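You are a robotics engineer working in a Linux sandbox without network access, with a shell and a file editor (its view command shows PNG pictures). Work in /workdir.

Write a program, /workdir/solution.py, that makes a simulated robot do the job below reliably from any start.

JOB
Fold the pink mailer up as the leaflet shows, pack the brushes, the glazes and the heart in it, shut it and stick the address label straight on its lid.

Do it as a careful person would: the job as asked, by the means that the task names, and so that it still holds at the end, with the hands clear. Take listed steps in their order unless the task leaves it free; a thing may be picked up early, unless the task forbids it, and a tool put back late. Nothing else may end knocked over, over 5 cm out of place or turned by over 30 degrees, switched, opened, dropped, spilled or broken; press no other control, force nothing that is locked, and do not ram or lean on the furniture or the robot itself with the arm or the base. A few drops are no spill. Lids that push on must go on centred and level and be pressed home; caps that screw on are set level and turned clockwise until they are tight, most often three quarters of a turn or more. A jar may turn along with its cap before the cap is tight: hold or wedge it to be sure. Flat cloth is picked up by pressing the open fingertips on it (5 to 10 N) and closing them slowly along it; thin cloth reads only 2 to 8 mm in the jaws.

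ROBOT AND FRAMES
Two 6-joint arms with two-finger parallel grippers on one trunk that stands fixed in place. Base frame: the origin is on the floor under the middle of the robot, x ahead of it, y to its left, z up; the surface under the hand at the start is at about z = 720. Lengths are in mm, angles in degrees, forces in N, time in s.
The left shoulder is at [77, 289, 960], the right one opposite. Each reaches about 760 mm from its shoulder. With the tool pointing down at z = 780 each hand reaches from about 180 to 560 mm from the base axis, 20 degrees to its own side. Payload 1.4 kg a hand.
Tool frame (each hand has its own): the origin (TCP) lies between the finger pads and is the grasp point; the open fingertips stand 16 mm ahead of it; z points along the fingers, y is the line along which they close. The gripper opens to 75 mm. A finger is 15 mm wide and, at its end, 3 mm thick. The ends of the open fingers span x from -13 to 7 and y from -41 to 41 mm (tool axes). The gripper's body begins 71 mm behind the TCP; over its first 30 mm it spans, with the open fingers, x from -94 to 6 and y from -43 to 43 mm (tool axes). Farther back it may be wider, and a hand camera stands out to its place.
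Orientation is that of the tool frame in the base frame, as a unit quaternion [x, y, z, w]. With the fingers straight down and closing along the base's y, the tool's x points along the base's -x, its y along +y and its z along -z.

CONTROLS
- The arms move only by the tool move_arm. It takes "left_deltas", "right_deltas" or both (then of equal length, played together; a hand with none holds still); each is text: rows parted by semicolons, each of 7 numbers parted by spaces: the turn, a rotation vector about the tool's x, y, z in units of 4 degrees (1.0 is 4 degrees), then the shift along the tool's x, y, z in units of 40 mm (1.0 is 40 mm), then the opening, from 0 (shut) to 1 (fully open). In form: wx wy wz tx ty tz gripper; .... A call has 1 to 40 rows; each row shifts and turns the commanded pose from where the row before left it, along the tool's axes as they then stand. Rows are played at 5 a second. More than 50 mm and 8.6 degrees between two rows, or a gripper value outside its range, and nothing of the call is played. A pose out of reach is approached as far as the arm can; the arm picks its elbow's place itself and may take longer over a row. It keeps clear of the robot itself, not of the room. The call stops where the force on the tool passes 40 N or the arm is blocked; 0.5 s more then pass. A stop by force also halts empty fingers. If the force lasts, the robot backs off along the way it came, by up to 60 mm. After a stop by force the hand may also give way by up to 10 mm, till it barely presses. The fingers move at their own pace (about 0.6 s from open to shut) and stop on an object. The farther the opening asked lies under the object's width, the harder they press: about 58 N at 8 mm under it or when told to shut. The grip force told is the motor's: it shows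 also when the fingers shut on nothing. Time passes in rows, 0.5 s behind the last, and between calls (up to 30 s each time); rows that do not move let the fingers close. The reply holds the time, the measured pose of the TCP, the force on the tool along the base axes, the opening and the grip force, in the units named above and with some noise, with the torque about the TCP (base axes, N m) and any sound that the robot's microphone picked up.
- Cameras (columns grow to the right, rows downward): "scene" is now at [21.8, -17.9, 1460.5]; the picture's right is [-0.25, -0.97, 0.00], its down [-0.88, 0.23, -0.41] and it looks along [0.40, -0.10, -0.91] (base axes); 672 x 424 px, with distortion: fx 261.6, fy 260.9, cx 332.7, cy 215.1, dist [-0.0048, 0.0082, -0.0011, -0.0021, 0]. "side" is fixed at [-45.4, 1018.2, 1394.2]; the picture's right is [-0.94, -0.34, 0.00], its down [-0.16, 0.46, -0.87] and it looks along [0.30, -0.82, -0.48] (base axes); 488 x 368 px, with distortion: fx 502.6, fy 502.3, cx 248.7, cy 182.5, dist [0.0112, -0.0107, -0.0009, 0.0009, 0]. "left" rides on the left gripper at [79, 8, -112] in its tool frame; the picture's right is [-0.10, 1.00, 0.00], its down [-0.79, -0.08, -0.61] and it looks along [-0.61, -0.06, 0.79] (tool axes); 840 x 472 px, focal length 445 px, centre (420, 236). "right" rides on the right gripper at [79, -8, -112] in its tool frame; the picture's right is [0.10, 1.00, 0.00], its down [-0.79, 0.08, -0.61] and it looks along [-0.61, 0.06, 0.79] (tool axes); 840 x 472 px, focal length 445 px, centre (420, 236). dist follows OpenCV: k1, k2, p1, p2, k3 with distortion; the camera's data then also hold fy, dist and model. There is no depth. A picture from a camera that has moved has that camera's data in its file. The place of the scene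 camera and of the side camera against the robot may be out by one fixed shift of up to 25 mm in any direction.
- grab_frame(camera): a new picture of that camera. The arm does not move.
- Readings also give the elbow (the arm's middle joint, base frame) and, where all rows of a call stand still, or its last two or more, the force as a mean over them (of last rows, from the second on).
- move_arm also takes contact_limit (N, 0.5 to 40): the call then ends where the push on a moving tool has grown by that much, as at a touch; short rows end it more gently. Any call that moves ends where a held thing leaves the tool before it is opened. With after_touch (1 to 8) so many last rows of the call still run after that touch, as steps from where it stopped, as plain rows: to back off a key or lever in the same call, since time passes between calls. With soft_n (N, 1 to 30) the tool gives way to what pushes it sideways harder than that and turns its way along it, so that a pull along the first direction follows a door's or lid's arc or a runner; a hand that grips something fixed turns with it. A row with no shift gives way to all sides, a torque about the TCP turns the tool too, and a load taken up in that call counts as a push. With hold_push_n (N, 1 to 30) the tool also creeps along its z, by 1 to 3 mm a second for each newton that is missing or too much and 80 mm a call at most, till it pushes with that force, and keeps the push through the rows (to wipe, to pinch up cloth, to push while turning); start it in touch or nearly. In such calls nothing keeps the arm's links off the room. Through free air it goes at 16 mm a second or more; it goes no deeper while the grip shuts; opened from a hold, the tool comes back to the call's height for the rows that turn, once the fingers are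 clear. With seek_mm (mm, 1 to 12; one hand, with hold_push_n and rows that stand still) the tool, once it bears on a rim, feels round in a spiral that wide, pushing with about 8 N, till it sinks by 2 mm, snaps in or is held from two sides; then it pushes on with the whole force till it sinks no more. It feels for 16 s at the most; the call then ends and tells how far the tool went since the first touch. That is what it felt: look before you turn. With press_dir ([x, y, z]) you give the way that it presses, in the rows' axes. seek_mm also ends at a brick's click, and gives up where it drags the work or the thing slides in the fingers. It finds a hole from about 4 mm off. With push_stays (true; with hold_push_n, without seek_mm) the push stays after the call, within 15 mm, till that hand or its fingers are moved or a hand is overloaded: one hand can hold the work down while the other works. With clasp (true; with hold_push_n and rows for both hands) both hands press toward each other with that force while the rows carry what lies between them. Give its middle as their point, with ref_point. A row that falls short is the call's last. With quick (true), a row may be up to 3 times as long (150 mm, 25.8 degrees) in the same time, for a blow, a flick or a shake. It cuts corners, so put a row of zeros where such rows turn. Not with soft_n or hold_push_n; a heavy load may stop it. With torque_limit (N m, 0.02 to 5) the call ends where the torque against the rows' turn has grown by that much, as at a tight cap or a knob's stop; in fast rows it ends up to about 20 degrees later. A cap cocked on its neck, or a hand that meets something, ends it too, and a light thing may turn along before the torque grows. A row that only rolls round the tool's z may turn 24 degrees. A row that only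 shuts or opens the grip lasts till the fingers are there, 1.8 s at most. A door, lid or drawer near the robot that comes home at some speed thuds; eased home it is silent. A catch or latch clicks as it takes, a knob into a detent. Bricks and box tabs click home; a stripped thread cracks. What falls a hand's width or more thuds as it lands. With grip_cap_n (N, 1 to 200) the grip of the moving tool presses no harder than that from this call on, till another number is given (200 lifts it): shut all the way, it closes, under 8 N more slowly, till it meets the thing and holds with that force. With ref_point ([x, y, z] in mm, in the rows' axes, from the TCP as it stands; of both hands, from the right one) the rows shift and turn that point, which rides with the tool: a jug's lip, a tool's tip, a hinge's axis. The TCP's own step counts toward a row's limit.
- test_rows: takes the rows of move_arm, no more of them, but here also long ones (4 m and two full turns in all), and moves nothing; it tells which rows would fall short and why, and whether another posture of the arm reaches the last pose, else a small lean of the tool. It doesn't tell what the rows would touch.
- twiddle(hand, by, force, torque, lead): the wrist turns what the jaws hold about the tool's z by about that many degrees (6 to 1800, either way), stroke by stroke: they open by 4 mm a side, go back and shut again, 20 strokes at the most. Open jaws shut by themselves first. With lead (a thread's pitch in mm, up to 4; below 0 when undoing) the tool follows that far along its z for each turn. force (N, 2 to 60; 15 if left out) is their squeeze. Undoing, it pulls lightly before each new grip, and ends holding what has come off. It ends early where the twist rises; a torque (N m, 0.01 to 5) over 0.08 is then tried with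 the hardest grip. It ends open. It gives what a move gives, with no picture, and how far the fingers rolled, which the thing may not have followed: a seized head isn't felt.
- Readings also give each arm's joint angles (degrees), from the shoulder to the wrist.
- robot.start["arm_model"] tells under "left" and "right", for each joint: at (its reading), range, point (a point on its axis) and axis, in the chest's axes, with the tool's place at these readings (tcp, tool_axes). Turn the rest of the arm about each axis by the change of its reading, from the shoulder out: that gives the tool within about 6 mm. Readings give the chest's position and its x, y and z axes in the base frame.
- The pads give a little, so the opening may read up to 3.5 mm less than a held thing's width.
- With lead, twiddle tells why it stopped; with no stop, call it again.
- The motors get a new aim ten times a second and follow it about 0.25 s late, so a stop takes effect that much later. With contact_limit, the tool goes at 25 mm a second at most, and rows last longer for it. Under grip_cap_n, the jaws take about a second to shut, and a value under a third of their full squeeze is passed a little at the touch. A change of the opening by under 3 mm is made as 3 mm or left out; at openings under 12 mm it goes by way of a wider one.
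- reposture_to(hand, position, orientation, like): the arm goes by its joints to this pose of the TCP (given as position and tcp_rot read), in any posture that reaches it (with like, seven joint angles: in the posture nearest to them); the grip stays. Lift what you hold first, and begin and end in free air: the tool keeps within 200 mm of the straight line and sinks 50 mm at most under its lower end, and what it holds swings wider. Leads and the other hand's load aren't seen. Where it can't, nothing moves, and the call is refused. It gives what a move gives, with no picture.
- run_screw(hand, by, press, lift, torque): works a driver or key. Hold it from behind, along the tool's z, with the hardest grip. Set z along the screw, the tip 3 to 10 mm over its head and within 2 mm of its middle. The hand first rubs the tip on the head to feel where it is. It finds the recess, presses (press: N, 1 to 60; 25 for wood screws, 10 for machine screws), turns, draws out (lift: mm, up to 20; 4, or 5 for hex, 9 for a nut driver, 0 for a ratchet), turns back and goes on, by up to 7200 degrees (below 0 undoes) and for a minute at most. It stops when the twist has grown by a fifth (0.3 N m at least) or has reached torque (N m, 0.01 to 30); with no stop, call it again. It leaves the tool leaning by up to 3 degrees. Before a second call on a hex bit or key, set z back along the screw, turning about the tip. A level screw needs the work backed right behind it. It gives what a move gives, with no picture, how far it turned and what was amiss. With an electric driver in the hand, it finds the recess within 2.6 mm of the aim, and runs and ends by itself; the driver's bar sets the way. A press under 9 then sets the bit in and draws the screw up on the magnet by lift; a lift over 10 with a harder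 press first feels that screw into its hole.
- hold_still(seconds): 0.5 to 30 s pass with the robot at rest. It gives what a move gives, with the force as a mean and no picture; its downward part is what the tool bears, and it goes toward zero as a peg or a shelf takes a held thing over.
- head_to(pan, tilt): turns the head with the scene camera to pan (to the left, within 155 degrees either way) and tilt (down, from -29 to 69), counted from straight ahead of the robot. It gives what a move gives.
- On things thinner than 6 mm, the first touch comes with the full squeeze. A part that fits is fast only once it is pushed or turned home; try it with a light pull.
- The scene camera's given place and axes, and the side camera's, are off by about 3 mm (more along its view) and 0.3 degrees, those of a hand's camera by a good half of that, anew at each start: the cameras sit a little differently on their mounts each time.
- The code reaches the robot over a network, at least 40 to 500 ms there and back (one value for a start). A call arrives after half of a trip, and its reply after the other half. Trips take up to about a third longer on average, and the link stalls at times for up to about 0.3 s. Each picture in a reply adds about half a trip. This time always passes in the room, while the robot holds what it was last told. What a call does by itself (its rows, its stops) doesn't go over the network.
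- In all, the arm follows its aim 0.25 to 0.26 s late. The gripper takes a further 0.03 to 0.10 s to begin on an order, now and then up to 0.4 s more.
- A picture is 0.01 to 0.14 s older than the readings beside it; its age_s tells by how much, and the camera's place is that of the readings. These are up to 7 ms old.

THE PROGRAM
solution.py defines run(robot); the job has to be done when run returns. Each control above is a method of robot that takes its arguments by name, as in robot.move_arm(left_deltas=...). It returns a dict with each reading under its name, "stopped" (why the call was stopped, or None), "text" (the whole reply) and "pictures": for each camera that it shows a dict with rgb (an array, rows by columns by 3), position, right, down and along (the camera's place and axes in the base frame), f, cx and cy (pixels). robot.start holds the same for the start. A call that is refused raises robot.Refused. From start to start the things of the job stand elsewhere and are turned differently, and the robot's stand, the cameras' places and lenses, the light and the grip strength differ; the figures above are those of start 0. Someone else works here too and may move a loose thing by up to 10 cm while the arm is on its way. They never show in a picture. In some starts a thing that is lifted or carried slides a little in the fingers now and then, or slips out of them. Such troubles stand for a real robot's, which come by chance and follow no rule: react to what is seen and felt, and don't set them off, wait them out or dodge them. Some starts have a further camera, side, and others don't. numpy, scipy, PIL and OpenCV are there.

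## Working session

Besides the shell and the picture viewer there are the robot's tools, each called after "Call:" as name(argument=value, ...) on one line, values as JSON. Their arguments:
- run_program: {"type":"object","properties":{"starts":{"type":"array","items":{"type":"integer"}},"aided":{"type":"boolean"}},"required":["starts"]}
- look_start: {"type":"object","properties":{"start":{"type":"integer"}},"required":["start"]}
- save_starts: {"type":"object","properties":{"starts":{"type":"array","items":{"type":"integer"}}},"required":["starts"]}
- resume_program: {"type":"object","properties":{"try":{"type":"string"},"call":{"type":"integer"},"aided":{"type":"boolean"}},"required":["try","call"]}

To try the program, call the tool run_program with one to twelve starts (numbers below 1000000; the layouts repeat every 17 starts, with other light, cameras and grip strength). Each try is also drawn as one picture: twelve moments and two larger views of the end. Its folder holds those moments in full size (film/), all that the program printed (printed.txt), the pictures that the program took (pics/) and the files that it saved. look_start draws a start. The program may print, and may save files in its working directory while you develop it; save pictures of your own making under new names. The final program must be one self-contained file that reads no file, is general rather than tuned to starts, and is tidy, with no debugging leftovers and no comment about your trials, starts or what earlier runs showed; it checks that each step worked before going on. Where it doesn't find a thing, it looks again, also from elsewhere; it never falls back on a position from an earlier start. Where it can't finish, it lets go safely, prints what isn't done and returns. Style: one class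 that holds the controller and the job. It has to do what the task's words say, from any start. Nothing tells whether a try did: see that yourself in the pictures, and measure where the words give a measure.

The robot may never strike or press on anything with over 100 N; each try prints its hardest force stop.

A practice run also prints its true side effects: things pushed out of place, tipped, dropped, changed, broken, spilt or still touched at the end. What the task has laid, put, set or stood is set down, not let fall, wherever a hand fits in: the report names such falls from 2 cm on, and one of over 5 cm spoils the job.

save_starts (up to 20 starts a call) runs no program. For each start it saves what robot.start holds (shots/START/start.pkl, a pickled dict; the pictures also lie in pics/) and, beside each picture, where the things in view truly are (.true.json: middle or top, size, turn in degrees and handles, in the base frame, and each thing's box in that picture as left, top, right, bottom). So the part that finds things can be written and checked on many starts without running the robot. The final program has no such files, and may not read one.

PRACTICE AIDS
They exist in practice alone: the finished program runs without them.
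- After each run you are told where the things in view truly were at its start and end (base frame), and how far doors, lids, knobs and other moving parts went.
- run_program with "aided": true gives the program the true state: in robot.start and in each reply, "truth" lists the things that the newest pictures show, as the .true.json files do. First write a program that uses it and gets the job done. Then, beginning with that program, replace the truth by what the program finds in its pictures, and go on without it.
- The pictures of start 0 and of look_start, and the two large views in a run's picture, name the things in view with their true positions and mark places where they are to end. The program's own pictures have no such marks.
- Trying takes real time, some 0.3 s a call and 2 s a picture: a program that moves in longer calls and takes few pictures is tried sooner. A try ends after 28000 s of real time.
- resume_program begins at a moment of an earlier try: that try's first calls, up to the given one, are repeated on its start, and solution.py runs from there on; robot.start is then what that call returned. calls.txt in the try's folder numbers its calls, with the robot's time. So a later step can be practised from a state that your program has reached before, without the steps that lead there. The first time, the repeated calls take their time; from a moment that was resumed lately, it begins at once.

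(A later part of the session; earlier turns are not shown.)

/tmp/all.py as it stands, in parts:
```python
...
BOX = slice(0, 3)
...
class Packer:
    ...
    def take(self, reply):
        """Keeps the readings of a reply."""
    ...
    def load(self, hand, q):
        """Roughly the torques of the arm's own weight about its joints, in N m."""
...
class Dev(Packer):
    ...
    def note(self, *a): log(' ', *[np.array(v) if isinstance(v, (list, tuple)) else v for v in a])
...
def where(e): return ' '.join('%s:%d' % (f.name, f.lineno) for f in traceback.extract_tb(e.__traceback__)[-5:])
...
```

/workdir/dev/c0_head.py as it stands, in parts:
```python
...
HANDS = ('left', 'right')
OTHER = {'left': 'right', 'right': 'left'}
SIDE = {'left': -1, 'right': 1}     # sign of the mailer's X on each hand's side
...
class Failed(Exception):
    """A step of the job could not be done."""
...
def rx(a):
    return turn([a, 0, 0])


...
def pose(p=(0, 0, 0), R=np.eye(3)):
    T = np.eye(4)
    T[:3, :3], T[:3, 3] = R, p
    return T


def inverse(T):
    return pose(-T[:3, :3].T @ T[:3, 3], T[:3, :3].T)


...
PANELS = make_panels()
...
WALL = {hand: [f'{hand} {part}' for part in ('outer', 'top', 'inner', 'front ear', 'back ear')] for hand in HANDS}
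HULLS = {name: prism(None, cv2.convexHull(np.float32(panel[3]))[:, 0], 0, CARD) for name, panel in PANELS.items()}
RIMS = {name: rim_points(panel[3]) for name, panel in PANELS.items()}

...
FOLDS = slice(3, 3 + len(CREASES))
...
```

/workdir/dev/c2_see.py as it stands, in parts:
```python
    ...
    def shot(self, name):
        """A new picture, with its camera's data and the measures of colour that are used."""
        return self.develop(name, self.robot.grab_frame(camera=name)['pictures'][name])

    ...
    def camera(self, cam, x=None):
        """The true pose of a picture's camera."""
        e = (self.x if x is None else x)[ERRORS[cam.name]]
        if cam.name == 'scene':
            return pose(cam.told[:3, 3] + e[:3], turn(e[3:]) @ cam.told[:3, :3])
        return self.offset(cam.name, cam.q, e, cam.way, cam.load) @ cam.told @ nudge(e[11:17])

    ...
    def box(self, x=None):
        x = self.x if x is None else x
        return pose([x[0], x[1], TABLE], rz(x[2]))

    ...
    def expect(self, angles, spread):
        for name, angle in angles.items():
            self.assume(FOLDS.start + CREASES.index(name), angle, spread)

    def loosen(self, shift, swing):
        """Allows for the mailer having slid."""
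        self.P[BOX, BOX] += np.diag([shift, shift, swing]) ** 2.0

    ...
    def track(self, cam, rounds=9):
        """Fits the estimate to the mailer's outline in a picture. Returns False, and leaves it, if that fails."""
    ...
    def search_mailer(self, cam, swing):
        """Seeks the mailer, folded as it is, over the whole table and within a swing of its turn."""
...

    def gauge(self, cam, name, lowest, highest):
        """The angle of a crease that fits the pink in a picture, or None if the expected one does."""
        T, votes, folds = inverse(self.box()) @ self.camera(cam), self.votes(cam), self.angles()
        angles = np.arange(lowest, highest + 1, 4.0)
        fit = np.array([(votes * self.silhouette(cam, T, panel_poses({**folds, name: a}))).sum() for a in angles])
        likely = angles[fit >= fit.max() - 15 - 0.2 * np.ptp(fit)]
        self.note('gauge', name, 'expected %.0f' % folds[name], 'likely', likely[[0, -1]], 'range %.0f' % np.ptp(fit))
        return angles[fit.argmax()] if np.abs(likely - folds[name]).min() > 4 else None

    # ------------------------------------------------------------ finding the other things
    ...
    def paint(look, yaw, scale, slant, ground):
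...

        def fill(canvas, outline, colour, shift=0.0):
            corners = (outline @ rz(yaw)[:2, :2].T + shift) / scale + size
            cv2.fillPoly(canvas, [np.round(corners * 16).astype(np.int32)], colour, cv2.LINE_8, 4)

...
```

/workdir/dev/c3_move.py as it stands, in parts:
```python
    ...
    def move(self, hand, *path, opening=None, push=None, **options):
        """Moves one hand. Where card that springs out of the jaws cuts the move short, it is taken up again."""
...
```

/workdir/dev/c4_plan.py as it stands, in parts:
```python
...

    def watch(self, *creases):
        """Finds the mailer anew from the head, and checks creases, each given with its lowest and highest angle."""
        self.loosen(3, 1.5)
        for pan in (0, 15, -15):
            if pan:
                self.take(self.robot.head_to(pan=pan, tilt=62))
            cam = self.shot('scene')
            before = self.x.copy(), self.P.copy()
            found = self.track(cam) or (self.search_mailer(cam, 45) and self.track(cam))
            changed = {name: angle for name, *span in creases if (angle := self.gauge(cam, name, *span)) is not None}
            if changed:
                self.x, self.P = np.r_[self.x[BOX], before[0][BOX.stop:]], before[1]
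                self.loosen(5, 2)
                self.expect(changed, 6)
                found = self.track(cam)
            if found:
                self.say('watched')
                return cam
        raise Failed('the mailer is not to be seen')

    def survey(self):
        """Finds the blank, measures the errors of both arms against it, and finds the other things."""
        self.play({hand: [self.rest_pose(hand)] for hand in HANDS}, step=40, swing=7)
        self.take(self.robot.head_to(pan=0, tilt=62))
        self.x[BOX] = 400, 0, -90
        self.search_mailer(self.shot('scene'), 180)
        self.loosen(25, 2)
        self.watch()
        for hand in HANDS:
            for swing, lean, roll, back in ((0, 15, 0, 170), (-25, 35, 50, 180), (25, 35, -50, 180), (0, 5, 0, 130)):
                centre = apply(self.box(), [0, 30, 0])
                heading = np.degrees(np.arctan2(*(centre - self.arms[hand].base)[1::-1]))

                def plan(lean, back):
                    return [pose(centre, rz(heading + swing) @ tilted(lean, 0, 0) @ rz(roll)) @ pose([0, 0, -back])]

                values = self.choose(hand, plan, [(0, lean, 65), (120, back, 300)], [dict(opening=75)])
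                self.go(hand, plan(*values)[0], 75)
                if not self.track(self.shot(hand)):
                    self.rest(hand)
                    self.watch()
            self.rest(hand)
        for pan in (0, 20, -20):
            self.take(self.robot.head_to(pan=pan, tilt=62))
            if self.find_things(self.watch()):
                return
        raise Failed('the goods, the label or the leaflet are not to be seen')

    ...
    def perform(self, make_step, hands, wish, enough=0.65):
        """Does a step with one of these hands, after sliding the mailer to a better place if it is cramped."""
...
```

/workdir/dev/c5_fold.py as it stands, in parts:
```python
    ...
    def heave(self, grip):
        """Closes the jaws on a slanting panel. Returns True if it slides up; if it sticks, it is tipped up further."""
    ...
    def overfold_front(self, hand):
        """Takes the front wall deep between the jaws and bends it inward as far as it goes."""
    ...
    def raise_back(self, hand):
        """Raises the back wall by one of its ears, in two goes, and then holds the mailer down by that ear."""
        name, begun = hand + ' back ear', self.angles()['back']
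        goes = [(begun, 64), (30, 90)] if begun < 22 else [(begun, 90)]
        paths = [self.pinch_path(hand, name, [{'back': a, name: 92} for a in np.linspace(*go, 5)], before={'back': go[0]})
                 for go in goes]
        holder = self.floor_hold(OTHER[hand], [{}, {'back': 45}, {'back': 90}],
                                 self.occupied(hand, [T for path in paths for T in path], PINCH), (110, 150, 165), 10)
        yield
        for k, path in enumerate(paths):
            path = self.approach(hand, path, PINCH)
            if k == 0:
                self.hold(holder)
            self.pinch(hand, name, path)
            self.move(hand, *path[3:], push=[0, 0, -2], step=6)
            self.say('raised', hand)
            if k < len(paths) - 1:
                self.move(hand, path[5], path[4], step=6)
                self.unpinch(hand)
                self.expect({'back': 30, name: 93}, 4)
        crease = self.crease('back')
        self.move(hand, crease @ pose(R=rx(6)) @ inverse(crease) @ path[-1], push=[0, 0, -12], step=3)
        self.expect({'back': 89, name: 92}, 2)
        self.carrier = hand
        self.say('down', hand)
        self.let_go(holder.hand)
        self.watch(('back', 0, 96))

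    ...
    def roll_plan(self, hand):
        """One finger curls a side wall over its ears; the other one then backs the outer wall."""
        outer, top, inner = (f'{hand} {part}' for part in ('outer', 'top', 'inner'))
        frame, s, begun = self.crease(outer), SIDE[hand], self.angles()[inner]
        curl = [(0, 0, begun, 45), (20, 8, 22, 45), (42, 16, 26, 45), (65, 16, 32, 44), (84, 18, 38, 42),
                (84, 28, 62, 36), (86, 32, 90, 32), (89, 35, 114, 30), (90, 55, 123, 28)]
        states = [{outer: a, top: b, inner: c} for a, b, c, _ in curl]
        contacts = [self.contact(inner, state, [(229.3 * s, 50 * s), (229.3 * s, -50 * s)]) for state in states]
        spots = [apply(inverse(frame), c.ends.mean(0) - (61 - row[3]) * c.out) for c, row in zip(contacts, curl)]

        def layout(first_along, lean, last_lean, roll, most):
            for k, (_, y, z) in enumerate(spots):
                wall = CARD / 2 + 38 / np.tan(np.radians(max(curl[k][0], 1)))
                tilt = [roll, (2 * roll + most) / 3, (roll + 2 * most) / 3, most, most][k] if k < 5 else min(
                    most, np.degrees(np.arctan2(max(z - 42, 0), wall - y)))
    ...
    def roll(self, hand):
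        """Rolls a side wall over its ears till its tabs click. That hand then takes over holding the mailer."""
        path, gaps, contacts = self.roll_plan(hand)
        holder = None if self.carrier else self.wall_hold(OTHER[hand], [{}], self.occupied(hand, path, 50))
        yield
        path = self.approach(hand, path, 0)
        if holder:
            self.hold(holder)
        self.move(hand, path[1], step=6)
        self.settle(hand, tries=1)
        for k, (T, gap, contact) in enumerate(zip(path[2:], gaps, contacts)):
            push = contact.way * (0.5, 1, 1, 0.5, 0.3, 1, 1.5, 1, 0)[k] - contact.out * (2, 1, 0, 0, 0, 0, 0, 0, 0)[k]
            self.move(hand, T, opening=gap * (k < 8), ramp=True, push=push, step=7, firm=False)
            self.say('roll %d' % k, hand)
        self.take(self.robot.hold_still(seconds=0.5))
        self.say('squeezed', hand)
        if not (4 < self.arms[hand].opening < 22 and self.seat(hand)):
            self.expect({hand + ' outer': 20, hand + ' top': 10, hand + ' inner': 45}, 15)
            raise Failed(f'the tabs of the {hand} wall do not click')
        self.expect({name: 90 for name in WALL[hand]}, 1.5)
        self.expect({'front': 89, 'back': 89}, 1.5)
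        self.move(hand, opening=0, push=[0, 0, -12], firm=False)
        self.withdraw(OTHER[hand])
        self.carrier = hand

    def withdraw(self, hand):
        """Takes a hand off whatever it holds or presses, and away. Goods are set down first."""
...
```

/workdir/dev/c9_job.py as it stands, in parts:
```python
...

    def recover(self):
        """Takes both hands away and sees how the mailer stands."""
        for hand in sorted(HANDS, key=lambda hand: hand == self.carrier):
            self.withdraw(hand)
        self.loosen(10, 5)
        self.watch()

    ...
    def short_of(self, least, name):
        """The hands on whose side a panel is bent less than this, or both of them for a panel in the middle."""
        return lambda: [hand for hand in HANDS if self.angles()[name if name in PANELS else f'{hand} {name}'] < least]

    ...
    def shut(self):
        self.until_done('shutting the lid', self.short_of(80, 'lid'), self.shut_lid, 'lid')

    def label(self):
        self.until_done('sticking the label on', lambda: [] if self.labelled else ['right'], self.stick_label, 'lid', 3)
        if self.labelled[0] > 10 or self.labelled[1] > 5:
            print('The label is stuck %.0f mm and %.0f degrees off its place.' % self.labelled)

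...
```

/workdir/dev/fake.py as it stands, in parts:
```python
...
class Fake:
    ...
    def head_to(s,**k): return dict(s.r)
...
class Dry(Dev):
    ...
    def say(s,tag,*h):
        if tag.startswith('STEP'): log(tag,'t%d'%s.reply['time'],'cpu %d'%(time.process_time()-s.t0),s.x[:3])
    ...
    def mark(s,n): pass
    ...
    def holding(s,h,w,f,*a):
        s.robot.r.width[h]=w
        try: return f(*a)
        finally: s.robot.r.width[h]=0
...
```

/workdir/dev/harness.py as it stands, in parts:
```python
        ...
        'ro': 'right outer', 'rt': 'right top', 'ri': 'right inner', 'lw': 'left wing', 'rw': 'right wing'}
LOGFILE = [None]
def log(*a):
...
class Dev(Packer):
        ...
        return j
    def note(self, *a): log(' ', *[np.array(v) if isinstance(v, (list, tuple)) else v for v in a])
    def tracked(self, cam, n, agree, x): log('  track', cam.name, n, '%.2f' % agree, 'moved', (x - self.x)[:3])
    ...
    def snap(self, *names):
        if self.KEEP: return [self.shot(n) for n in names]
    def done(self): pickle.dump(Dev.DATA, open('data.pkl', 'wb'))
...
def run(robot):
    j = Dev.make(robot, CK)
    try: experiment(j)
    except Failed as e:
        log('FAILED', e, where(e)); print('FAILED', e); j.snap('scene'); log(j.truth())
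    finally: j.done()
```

```bash
cd /workdir && python3 - <<'E'
import re
def sub(f,a,b,n=1):
    s=open(f).read(); assert a in s,(f,a); s=s.replace(a,b) if n==0 else s.replace(a,b,n); open(f,'w').write(s)
sub('dev/c2_see.py','''    def gauge(self, cam, name, lowest, highest):
        """The angle of a crease that fits the pink in a picture, or None if the expected one does."""
        T, votes, folds = inverse(self.box()) @ self.camera(cam), self.votes(cam), self.angles()
        angles = np.arange(lowest, highest + 1, 4.0)
''','''    def gauge(self, cam, name):
        """Corrects a crease's angle if another one fits the pink in a picture better. Returns whether it did."""
        T, votes, folds = inverse(self.box()) @ self.camera(cam), self.votes(cam), self.angles()
        angles = np.arange(*SPANS.get(name.split()[-1], (0, 111)), 4.0)
''')
sub('dev/c2_see.py','''        return angles[fit.argmax()] if np.abs(likely - folds[name]).min() > 4 else None
''','''        wrong = np.abs(likely - folds[name]).min() > 4
        if wrong:
            self.expect({name: angles[fit.argmax()]}, 6)
        return wrong
''')
sub('dev/c0_head.py','''RIMS = {name''','''SPANS = {'back': (0, 93), 'outer': (0, 90), 'inner': (0, 125), 'lid': (-58, 91)}     # the angles that creases may have
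RIMS = {name''')
s=open('dev/c4_plan.py').read()
a=s.index('    def watch(self'); b=s.index('    def survey')
s=s[:a]+'''    def watch(self, *creases):
        """Finds the mailer anew from the head, and checks the angles of these creases."""
        self.loosen(3, 1.5)
        for pan in (0, 15, -15):
            if pan:
                self.take(self.robot.head_to(pan=pan, tilt=62))
            cam = self.shot('scene')
            x, P = self.x.copy(), self.P.copy()
            found = self.track(cam) or (self.search_mailer(cam, 45) and self.track(cam))
            for _ in range(3):
                if not sum(self.gauge(cam, name) for name in creases):
                    break
                self.x[FOLDS.stop:], self.P = x[FOLDS.stop:], P.copy()
                self.loosen(5, 2)
                self.expect({name: self.angles()[name] for name in creases}, 6)
                found = self.track(cam)
            if found:
                self.say('watched')
                return cam
        raise Failed('the mailer is not to be seen')

'''+s[b:]
open('dev/c4_plan.py','w').write(s)
for f in ('dev/c5_fold.py','dev/c6_lid.py','dev/c7_pack.py','dev/c8_label.py'):
    s=open(f).read(); s=re.sub(r"self\.watch\(\(([^,]+), -?\d+, \d+\)\)",r"self.watch(\1)",s); open(f,'w').write(s)
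sub('dev/c5_fold.py','goes = [(begun, 64), (30, 90)] if begun < 22 else [(begun, 90)]','goes = [(begun, 64), (30, 86)] if begun < 22 else [(begun, 86)]')
sub('dev/c5_fold.py','''        crease = self.crease('back')
        self.move(hand, crease @ pose(R=rx(6)) @ inverse(crease) @ path[-1], push=[0, 0, -12], step=3)
        self.expect({'back': 89, name: 92}, 2)
''','''        self.expect({'back': 83, name: 92}, 3)
''')
sub('dev/c5_fold.py','''"""Raises the back wall by one of its ears, in two goes, and then holds the mailer down by that ear."""''','''"""Raises the back wall by one of its ears, in two goes, and keeps hold of that ear.

        The wall stays a little short of upright, so that a side wall can pass in front of the lid's wing.
        """''')
sub('dev/c5_fold.py','''            self.say('roll %d' % k, hand)
''','''            self.say('roll %d' % k, hand)
            if k == 6 and self.angles()[OTHER[hand] + ' outer'] < 80:
                crease = self.crease('back')
                upright = crease @ pose(R=rx(9)) @ inverse(crease) @ self.arms[self.carrier].goal
                self.move(self.carrier, upright, push=[0, 0, -10], step=3)
                self.say('upright', self.carrier)
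''')
sub('dev/c5_fold.py','''        outer, top, inner = (f'{hand} {part}' for part in ('outer', 'top', 'inner'))
        frame, s, begun = self.crease(outer), SIDE[hand], self.angles()[inner]
        curl = [(0, 0, begun, 45), (20, 8, 22, 45), (42, 16, 26, 45), (65, 16, 32, 44), (84, 18, 38, 42),
                (84, 28, 62, 36), (86, 32, 90, 32), (89, 35, 114, 30), (90, 55, 123, 28)]
''','''        outer, top, inner = WALL[hand][:3]
        frame, s = self.crease(outer), SIDE[hand]
        # The angles of the three creases, and how far from its crease the finger bears on the inner wall.
        curl = np.maximum([(0, 0, 0, 45), (20, 8, 22, 45), (42, 16, 26, 45), (65, 16, 32, 44), (84, 18, 38, 42),
                           (84, 28, 62, 36), (86, 32, 90, 32), (89, 35, 114, 30), (90, 55, 123, 28)],
                          [*(self.angles()[name] for name in (outer, top, inner)), 0])
''')
sub('dev/c5_fold.py',"self.expect({hand + ' outer': 20, hand + ' top': 10, hand + ' inner': 45}, 15)","self.expect({hand + ' outer': 35, hand + ' top': 15, hand + ' inner': 70}, 10)")
s=open('dev/c9_job.py').read()
a=s.index('    def recover'); b=s.index('    def fill')
s=s[:a]+'''    def recover(self, *creases):
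        """Takes both hands away and sees how the mailer and these creases stand."""
        for hand in sorted(HANDS, key=lambda hand: hand == self.carrier):
            self.withdraw(hand)
        self.loosen(10, 5)
        self.watch(*creases)

    def until_done(self, what, todo, make_step, wish, creases=(), tries=6):
        """Repeats a step until `todo` no longer names any hands that it is left to."""
        for _ in range(tries):
            if not todo():
                break
            try:
                self.perform(make_step, todo(), wish)
            except Failed as trouble:
                self.note('TROUBLE', what, trouble, where(trouble))
                self.recover(*creases)
            self.say('STEP ' + what)
        if todo():
            raise Failed(what + ' did not work')
        self.mark(what.replace(' ', '_'))

    def bend(self, panel, least, make_step, wish):
        """Repeats a step until a panel in the middle, or the two of its kind, stay bent by this much."""
        creases = {hand: panel if panel in PANELS else f'{hand} {panel}' for hand in HANDS}
        self.until_done(f'bending the {panel} by {least} degrees',
                        lambda: [hand for hand in HANDS if self.angles()[creases[hand]] < least],
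                        make_step, wish, sorted(set(creases.values())))

    def unrolled(self):
        return [hand for hand in HANDS if self.angles()[hand + ' outer'] < 80]

    def fold_walls(self):
        """Raises the back wall and rolls both side walls; one hand holds the mailer while the other one works."""
        for _ in range(6):
            if not self.unrolled():
                break
            try:
                if len(self.unrolled()) == 2 and not self.carrier:
                    self.perform(self.raise_back, HANDS, 'back')
                    self.say('STEP back')
                self.perform(self.roll, [hand for hand in self.unrolled() if hand != self.carrier], 'roll')
            except Failed as trouble:
                self.note('TROUBLE walls', trouble, where(trouble))
                loose = [f'{hand} {part}' for hand in self.unrolled() for part in ('outer', 'inner')]
                if len(self.unrolled()) == 2:
                    self.expect({'back': min(self.angles()['back'], 45)}, 8)
                    loose.insert(0, 'back')
                self.recover(*loose)
            self.say('STEP roll')
        self.recover()
        if self.unrolled():
            raise Failed('rolling the side walls did not work')
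        self.mark('tray')

    def fold(self):
        self.bend('back ear', 80, self.fold_back_ear, 'ear')
        self.bend('front', 38, self.raise_front, 'front')
        self.bend('front', 66, self.overfold_front, 'front')
        self.bend('front ear', 80, self.fold_front_ear, 'ear')
        self.bend('inner', 9, self.lift_inner_wall, 'side')
        self.fold_walls()
        self.bend('wing', 74, self.fold_wing, 'lid')
        self.bend('flap', 68, self.fold_flap, 'lid')

'''+s[b:]
s=s.replace("self.until_done('shutting the lid', self.short_of(80, 'lid'), self.shut_lid, 'lid')","self.bend('lid', 80, self.shut_lid, 'lid')").replace("self.stick_label, 'lid', 3)","self.stick_label, 'lid', tries=3)")
open('dev/c9_job.py','w').write(s)
sub('dev/c5_fold.py',"if k == 6 and self.angles()[OTHER[hand] + ' outer'] < 80:","if k == 6 and len(self.unrolled()) == 2:")
E
grep -n "watch(" dev/c[5-8]*.py | cut -c1-100; cat dev/mk.sh; cat dev/fake.py | head -120
```

```text
dev/c5_fold.py:136:        self.watch('front')
dev/c5_fold.py:167:        self.watch('front')
dev/c5_fold.py:292:        self.watch(name)
dev/c5_fold.py:357:        self.watch(name)
dev/c5_fold.py:398:        self.watch()
dev/c5_fold.py:427:        self.watch('back')
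dev/c6_lid.py:38:        self.watch(name)
dev/c6_lid.py:92:        self.watch('lid')
dev/c7_pack.py:14:        if self.seek(self.watch(), name, 330, 180):
#!/bin/bash
cd /workdir/dev; cat c[0-9]_*.py harness.py $1 > ../solution.py; python3 -m py_compile ../solution.py
"""offline stand-in robot: ideal kinematics, no physics; for syntax/planner checks"""
import pickle,json,glob,sys,time,os
exec(compile(''.join(open(f).read() for f in sorted(glob.glob('/workdir/dev/c[0-9]_*.py')))+open('/workdir/dev/harness.py').read(),'/tmp/all.py','exec'))
open('/tmp/all.py','w').write(''.join(open(f).read() for f in sorted(glob.glob('/workdir/dev/c[0-9]_*.py')))+open('/workdir/dev/harness.py').read())
class Fake:
    Refused=RuntimeError
    def __init__(s,n):
        s.start=pickle.load(open(f'/workdir/shots/{n}/start.pkl','rb')); s.r=dict(s.start); s.j=Packer(s); s.rows=0; s.width={h:0 for h in HANDS}
        s.T={h:s.j.arms[h].read for h in HANDS}; s.things={}
        for f in glob.glob(f'/workdir/shots/{n}/pics/*.true.json'):
            for t in json.load(open(f))['things']: s.things[t['name']]=t
    def move_arm(s,**k):
        n=0
        for h in HANDS:
            if h+'_deltas' in k:
                rows=k[h+'_deltas'].split(';'); n=len(rows)
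                for row in rows:
                    v=np.array(row.split(),float); assert np.linalg.norm(v[:3])*4<8.6 and np.linalg.norm(v[3:6])*40<50
                    s.T[h]=s.T[h]@pose(v[3:6]*40,turn(v[:3]*4))
                q=s.j.solve(h,s.T[h])[0]
                s.r.update({h+'_joint angles':list(np.insert(q,2,0)),h+'_position':s.T[h][:3,3],h+'_tcp_rot':Rotation.from_matrix(s.T[h][:3,:3]).as_quat(),h+'_opening':max(v[6]*75,s.width[h])})
        s.r.update(stopped=None,text='',time=s.r['time']+n*0.2+0.9); return dict(s.r)
    def hold_still(s,**k): return dict(s.r)
    def head_to(s,**k): return dict(s.r)
    def grab_frame(s,**k): return {}
class Dry(Dev):
    KEEP=False
    def shot(s,n): return None
    def realign(s,h): pass
    def settle(s,*a,**k): pass
    def track(s,c,**k): return True
    def gauge(s,*a): pass
    def say(s,tag,*h):
        if tag.startswith('STEP'): log(tag,'t%d'%s.reply['time'],'cpu %d'%(time.process_time()-s.t0),s.x[:3])
    def lab(s,*a): pass
    def mark(s,n): pass
    def pry(s,g): return True
    def seat(s,h): return True
    def miss(s,h): return np.zeros(3)
    def seek(s,cam,name,*a): s.keep(name,s.places[name]); return True
    def spot_label(s,h):
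        p=s.places['label'][:3,3]; s.look(h,p,0.25*unit((p-s.arms[h].base)*[1,1,0])-[0,0,1],(130,170,260))
    def locate(s,cam,name,frame,*a): return 1.0,frame
    def holding(s,h,w,f,*a):
        s.robot.r.width[h]=w
        try: return f(*a)
        finally: s.robot.r.width[h]=0
    def pinch(s,h,n,p): return s.holding(h,2.5,super().pinch,h,n,p)
    def roll(s,h):
        g=super().roll(h); next(g); yield; s.holding(h,10,next,g,None)
    def pack(s,h,n):
        g=super().pack(h,n); next(g); yield; s.holding(h,GOODS[n].width,next,g,None)
    def survey(j):
        T=j.robot.r.things; j.play({h:[j.rest_pose(h)] for h in HANDS}); t=T['pink mailer']
        j.x[:3]=*t['centre'][:2],t['yaw']
        if j.WORLD: j.things,j.places,j.edge=j.WORLD['things'],j.WORLD['places'],j.WORLD['edge']; j.x=j.WORLD['x']
def offline(n):
    j=Dry.make(Fake(n)); j.t0=time.process_time(); f=f'/workdir/dev/worlds/{n}.pkl'
    j.WORLD=pickle.load(open(f,'rb')) if os.path.exists(f) else None
    return j
```

```bash
cd /workdir && python3 - <<'E'
def sub(f,a,b,n=1):
    s=open(f).read(); assert a in s,(f,a); s=s.replace(a,b) if n==0 else s.replace(a,b,n); open(f,'w').write(s)
sub('dev/c4_plan.py','''                self.x[FOLDS.stop:], self.P = x[FOLDS.stop:], P.copy()
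                self.loosen(5, 2)
                self.expect({name: self.angles()[name] for name in creases}, 6)
''','''                gauged = {name: self.angles()[name] for name in creases}
                self.x[BOX.stop:], self.P = x[BOX.stop:], P.copy()
                self.loosen(5, 2)
                self.expect(gauged, 6)
''')
sub('dev/fake.py',"    def gauge(s,*a): pass","    def gauge(s,*a): return False\n    def heave(s,g): return True\n    def overfold_front(s,h):\n        g=super().overfold_front(h); next(g); yield; s.holding(h,2.5,next,g,None)")
sub('dev/harness.py',"    def note(self, *a):","""    def recover(self, *a):
        self.troubles = getattr(self, 'troubles', 0) + 1
        if self.troubles > MOST[0]: raise KeyboardInterrupt
        super().recover(*a)
    def note(self, *a):""")
sub('dev/harness.py',"LOGFILE = [None]","LOGFILE, MOST = [None], [5]")
sub('dev/harness.py',"    finally: j.done()","    except KeyboardInterrupt: print('too many troubles'); j.snap('scene')\n    finally: j.done()")
E
cat > dev/res.sh <<'E'
#!/bin/bash
# res.sh <ck file> [most troubles] [python body]
cd /workdir; body=${3:-"j.fold(); j.fill(); j.shut(); j.label()"}
cat > dev/eres.py <<F
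CK='$(realpath $1)'
def experiment(j):
    j.troubles=0; MOST[0]=${2:-3}
    $body
    j.snap('scene'); j.say('DONE'); print('done',j.labelled)
F
bash dev/mk.sh eres.py; python3 -c "
import pickle; from types import SimpleNamespace
print('call',pickle.load(open('$1','rb'))[0])"
E
bash dev/res.sh runs/054_start25/ck_lifting_the_inner_walls.pkl 3
```

```text
call 276
```

Call:
resume_program(try="054_start25", call=276, aided=true)

```text
start 25: the program ran to its end; ended at 855 s after 67 calls; force stops 0; side effects: none; picture: runs/057_start25/film.png
truly, at the start (base frame, mm): pink mailer middle [375.0, -1.0, 721.0], turned -76.0 degrees; brushes middle [533.0, 399.0, 738.0], turned -58.0 degrees; pink mailer inside top [379.0, 0.0, 723.0], turned -76.0 degrees; glazes middle [471.0, 357.0, 739.0], turned -53.0 degrees; heart middle [419.0, 298.0, 738.0], turned -62.0 degrees; address label middle [413.0, -312.0, 795.0], turned -116.0 degrees; label feeder middle [453.0, -332.0, 757.0], turned -116.0 degrees; pink mailer left inner wall middle [326.0, 192.0, 721.0], turned to 0.0 degrees (shut 90.0, open 0.0); pink mailer left wall top middle [334.0, 159.0, 721.0], turned to -0.0 degrees (shut 90.0, open 0.0); pink mailer left outer wall middle [343.0, 125.0, 721.0], turned to -0.0 degrees (shut 90.0, open 0.0); pink mailer left back ear middle [432.0, 139.0, 721.0], turned to 0.0 degrees (shut 90.0, open 0.0); pink mailer left front ear middle [259.0, 94.0, 721.0], turned to -0.0 degrees (shut 90.0, open 0.0); goods board middle [471.0, 357.0, 725.0], turned -56.0 degrees; pink mailer left lid wing middle [523.0, 151.0, 721.0], turned to 0.0 degrees (shut 90.0, open 0.0); pink mailer right inner wall middle [425.0, -194.0, 721.0], turned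 to 0.0 degrees (shut 90.0, open 0.0); pink mailer back wall middle [463.0, 22.0, 721.0], turned to -0.0 degrees (shut 90.0, open 0.0)
truly, at the end (base frame, mm): pink mailer middle [372.0, 178.0, 759.0], turned -132.0 degrees; brushes middle [533.0, 399.0, 738.0], turned -58.0 degrees; pink mailer inside top [375.0, 175.0, 758.0], turned -132.0 degrees; glazes middle [471.0, 357.0, 739.0], turned -53.0 degrees; heart middle [419.0, 298.0, 738.0], turned -62.0 degrees; address label middle [413.0, -312.0, 795.0], turned -116.0 degrees; pink mailer right back ear middle [367.0, 59.0, 748.0], turned to 98.9 degrees (shut 90.0, open 0.0); pink mailer right front ear middle [301.0, 116.0, 815.0], turned to 92.3 degrees (shut 90.0, open 0.0); pink mailer right lid wing middle [421.0, -16.0, 722.0], turned to 0.4 degrees (shut 90.0, open 0.0); pink mailer lid middle [495.0, 66.0, 722.0], turned to -0.3 degrees (shut 90.0, open 0.0); pink mailer back wall middle [430.0, 125.0, 722.0], turned to 38.8 degrees (shut 90.0, open 0.0); pink mailer front wall middle [346.0, 201.0, 825.0], turned to 72.2 degrees (shut 90.0, open 0.0); pink mailer right outer wall middle [285.0, 82.0, 759.0], turned to 0.3 degrees (shut 90.0, open 0.0); pink mailer right wall top middle [261.0, 56.0, 759.0], turned to 0.1 degrees (shut 90.0, open 0.0); pink mailer tuck flap middle [558.0, 8.0, 722.0], turned to 0.0 degrees (shut 90.0, open 0.0); pink mailer left back ear middle [496.0, 200.0, 748.0], turned to 79.8 degrees (shut 90.0, open 0.0)
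truly, parts that move: pink mailer left inner wall turns from 90 (shut) to 0 (open) degrees: 0 at the start, 0 to 43.6 on the way, 16.8 at the end; pink mailer left wall top turns from 90 (shut) to 0 (open) degrees: -0 at the start, -0.4 to 1.8 on the way, -0.4 at the end; pink mailer left outer wall turns from 90 (shut) to 0 (open) degrees: -0 at the start, -0.1 to 0.8 on the way, 0.8 at the end; pink mailer left back ear turns from 90 (shut) to 0 (open) degrees: 0 at the start, 0 to 99.6 on the way, 79.8 at the end; pink mailer left front ear turns from 90 (shut) to 0 (open) degrees: -0 at the start, -4.3 to 161.8 on the way, 75.6 at the end; pink mailer left lid wing turns from 90 (shut) to 0 (open) degrees: 0 at the start, 0 to 0.5 on the way, 0.4 at the end; pink mailer right inner wall turns from 90 (shut) to 0 (open) degrees: 0 at the start, 0 to 34.9 on the way, 9.5 at the end; pink mailer back wall turns from 90 (shut) to 0 (open) degrees: -0 at the start, -0.1 to 85 on the way, 38.8 at the end
FAILED an arm was stopped: out of reach
```

```bash
cd /workdir && cat runs/057_start25/log.txt | cut -c1-200 | tail -50
```

```text
#322 t785 down l miss[-2.7  1.2 -0.4] F[0 2 2] o2 | 
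  track scene 318 0.99 moved [-0.2  1.9 -0. ]
  gauge back expected 84 likely [84. 88.] range 1338
#326 t792 watched | box[398, 0, 721] y-95 t0 F77 B84 lfe92 lbe92 rfe92 rbe98 li16 ri9 | off [ 1.1  0.8 -0.2]  
#326 t792 STEP back | box[398, 0, 721] y-95 t0 F77 B84 lfe92 lbe92 rfe92 rbe98 li16 ri9 | off [ 1.1  0.8 -0.2]  
  rehearsed roll right [399.1   0.8 -95.2] 0.18 False
  rehearsed roll right [ 401.7  -37.1 -109.6] -9.00 False
  rehearsed roll right [ 377.5   26.6 -100.2] 0.90 True
#329 t803 dragged l miss[0.3 0.7 0.4] F[1 1 0] o2 | box[392, 10, 722] y-90 t0 lbe81
  track scene 329 0.97 moved [ 12.9 -15.5  10.6]
#331 t804 watched | box[391, 10, 721] y-89 t0 F77 B84 lfe92 lbe81 rfe92 rbe98 li16 ri9 | off [-0.6  1.1 -0.5] lbe+11 
  TROUBLE walls the mailer did not follow fold_walls:2090 perform:1148
  track scene 466 0.06 moved [ 1.7 -6.7 -0.3]
  searched 0.4525411128997803 [ 370.   180.  -134.5]
  track scene 433 0.31 moved [11.5 -8.1 -3.3]
  gauge back expected 50 likely [ 0. 12.] range 2795
  gauge left outer expected 0 likely [ 0. 20.] range 335
  gauge left inner expected 19 likely [ 0. 68.] range 295
  gauge right outer expected 0 likely [ 0. 16.] range 762
  gauge right inner expected 14 likely [12. 32.] range 397
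  track scene 485 0.60 moved [11.9 -5.2  6.3]
  gauge back expected -13 likely [0. 4.] range 2264
  gauge left outer expected 11 likely [ 0. 32.] range 550
  gauge left inner expected 21 likely [ 0. 60.] range 438
  gauge right outer expected 1 likely [ 0. 20.] range 726
  gauge right inner expected 12 likely [ 0. 40.] range 309
  track scene 486 0.63 moved [ 0.5 -0.3  0.4]
  gauge back expected -13 likely [0. 4.] range 2186
  gauge left outer expected 14 likely [ 0. 32.] range 551
  gauge left inner expected 21 likely [ 0. 60.] range 418
  gauge right outer expected 2 likely [ 0. 20.] range 711
  gauge right inner expected 11 likely [ 0. 36.] range 296
  track scene 484 0.63 moved [0.1 0.1 0. ]
#336 t814 watched | box[372, 178, 759] y-132 t39 F72 B38 lfe75 lbe79 rfe92 rbe98 li16 ri9 | off [ 22.  -11.5   0.9] F+8 B-51 lfe+14 lbe+12 lo+14 li+4 
#336 t814 STEP roll | box[372, 178, 759] y-132 t39 F72 B38 lfe75 lbe79 rfe92 rbe98 li16 ri9 | off [ 22.  -11.5   0.9] F+8 B-51 lfe+14 lbe+12 lo+14 li+4 
  rehearsed back left [ 394.   166.5 -131.1] -9.00 False
  rehearsed back right [ 394.   166.5 -131.1] -9.00 False
  rehearsed back left [ 324.5   26.1 -132.5] -9.00 False
  rehearsed back left [ 361.3   11.1 -116.9] -9.00 False
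  rehearsed back left [ 365.7   35.  -125.1] -9.00 False
  rehearsed back left [ 362.6   70.5 -138.9] -9.00 False
  rehearsed back right [ 361.3   11.1 -116.9] 0.30 True
  rehearsed back left [ 351.3   23.3 -135.3] -9.00 False
  rehearsed back left [ 347.9  -16.5 -125.8] -9.00 False
  rehearsed back right [ 380.5   35.7 -128.3] 1.07 True
  track right 73 0.12 moved [-1.8 -2.6 -0.3]
  TROUBLE walls the mailer is not where it was fold_walls:2088 perform:1146 drag:1550 approach:1164
  !342 ['right hand out of reach, approached as far as the arm can: row 1 (row 1: joint 4 at its end (1 is at the shoulder); short by 7.0 mm and 2.0 degrees)']
FAILED an arm was stopped: out of reach rest:1011 go:1000 drive:810 <genexpr>:810 send:819
box[372, 178, 759] y-132 t39 F72 B38 lfe75 lbe79 rfe92 rbe98 li16 ri9
```

```bash
cd /workdir && head -24 runs/057_start25/log.txt | cut -c1-170; tail -14 runs/057_start25/calls.txt | cut -c1-150; ls runs/057_start25/film runs/057_start25/pics | head -40
```

```text
MARK bending_the_back_ear_by_80_degrees call 276 time 683 cpu 0
MARK bending_the_front_by_38_degrees call 276 time 683 cpu 0
MARK bending_the_front_by_66_degrees call 276 time 683 cpu 0
MARK bending_the_front_ear_by_80_degrees call 276 time 683 cpu 0
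MARK bending_the_inner_by_9_degrees call 276 time 683 cpu 0
  rehearsed back left [360.4   0.1 -77.1] 0.84 False
  track left 109 0.95 moved [-2.8  2.8 -0.1]
#281 t701 holds r miss[ 0.5 -1.8  0.3] F[ 1 -2 15] o60 | rt-3 ri3
#285 t705 pinched l miss[0.4 1.  1.1] F[1 0 1] o2 | lbe91
#286 t710 raised l miss[ 0.4  0.4 -0. ] F[0 2 3] o2 | box[357, 2, 721] y-77 t0
  track left 95 0.73 moved [-0.  -1.1  0.2]
#295 t726 pinched l miss[-1.3 -0.3 -0. ] F[-2 -2  0] o2 | box[356, 3, 722] y-77 t0 B23
#296 t730 raised l miss[-1.9 -2.  -1.5] F[0 3 1] o2 | box[355, 3, 722] y-77 t0
#296 t730 down l miss[-1.9 -2.  -1.5] F[0 3 1] o2 | 
  track scene 332 1.00 moved [-2.2  0.7  0.4]
  gauge back expected 79 likely [80. 80.] range 2064
#300 t737 watched | box[355, 3, 721] y-77 t0 F78 B78 lfe92 lbe91 rfe92 rbe98 li16 ri9 | off [ 0.4 -0.5  0.5] ri+5 
#300 t737 STEP back | box[355, 3, 721] y-77 t0 F78 B78 lfe92 lbe91 rfe92 rbe98 li16 ri9 | off [ 0.4 -0.5  0.5] ri+5 
  rehearsed roll right [355.4   2.5 -76.5] -9.00 False
  rehearsed roll right [ 394.4   15.3 -103.3] 0.82 True
#305 t749 dragged l miss[3.2 1.1 1.6] F[0 0 1] o2 | box[405, -2, 723] y-97 t2 F77 lbe84
  track scene 334 0.89 moved [  9.  -13.5   7.6]
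#307 t750 watched | box[404, 0, 721] y-96 t0 F77 B79 lfe92 lbe83 rfe92 rbe98 li16 ri9 | off [-0.6  1.8  0.3] lbe+8 ri+4 
  TROUBLE walls the mailer did not follow fold_walls:2090 perform:1148
330 804.0 s move_arm
331 804.2 s grab_frame
332 805.5 s move_arm
333 806.4 s move_arm
334 808.5 s move_arm
335 814.0 s move_arm
336 814.2 s grab_frame
337 848.5 s move_arm
338 848.7 s grab_frame
339 850.0 s move_arm
340 851.3 s move_arm
341 853.4 s move_arm
342 854.6 s move_arm
343 854.7 s grab_frame
runs/057_start25/film:
00_232s.png
01_284s.png
02_334s.png
03_396s.png
04_441s.png
05_518s.png
06_574s.png
07_673s.png
08_738s.png
09_761s.png
10_814s.png
11_855s.png

runs/057_start25/pics:
321_left.json
321_left.png
335_left.json
335_left.png
344_scene.json
344_scene.png
351_scene.json
351_scene.png
356_scene.json
356_scene.png
358_left.json
358_left.png
370_scene.json
370_scene.png
375_scene.json
375_scene.png
380_scene.json
380_scene.png
382_right.json
382_right.png
387_scene.json
387_scene.png
```

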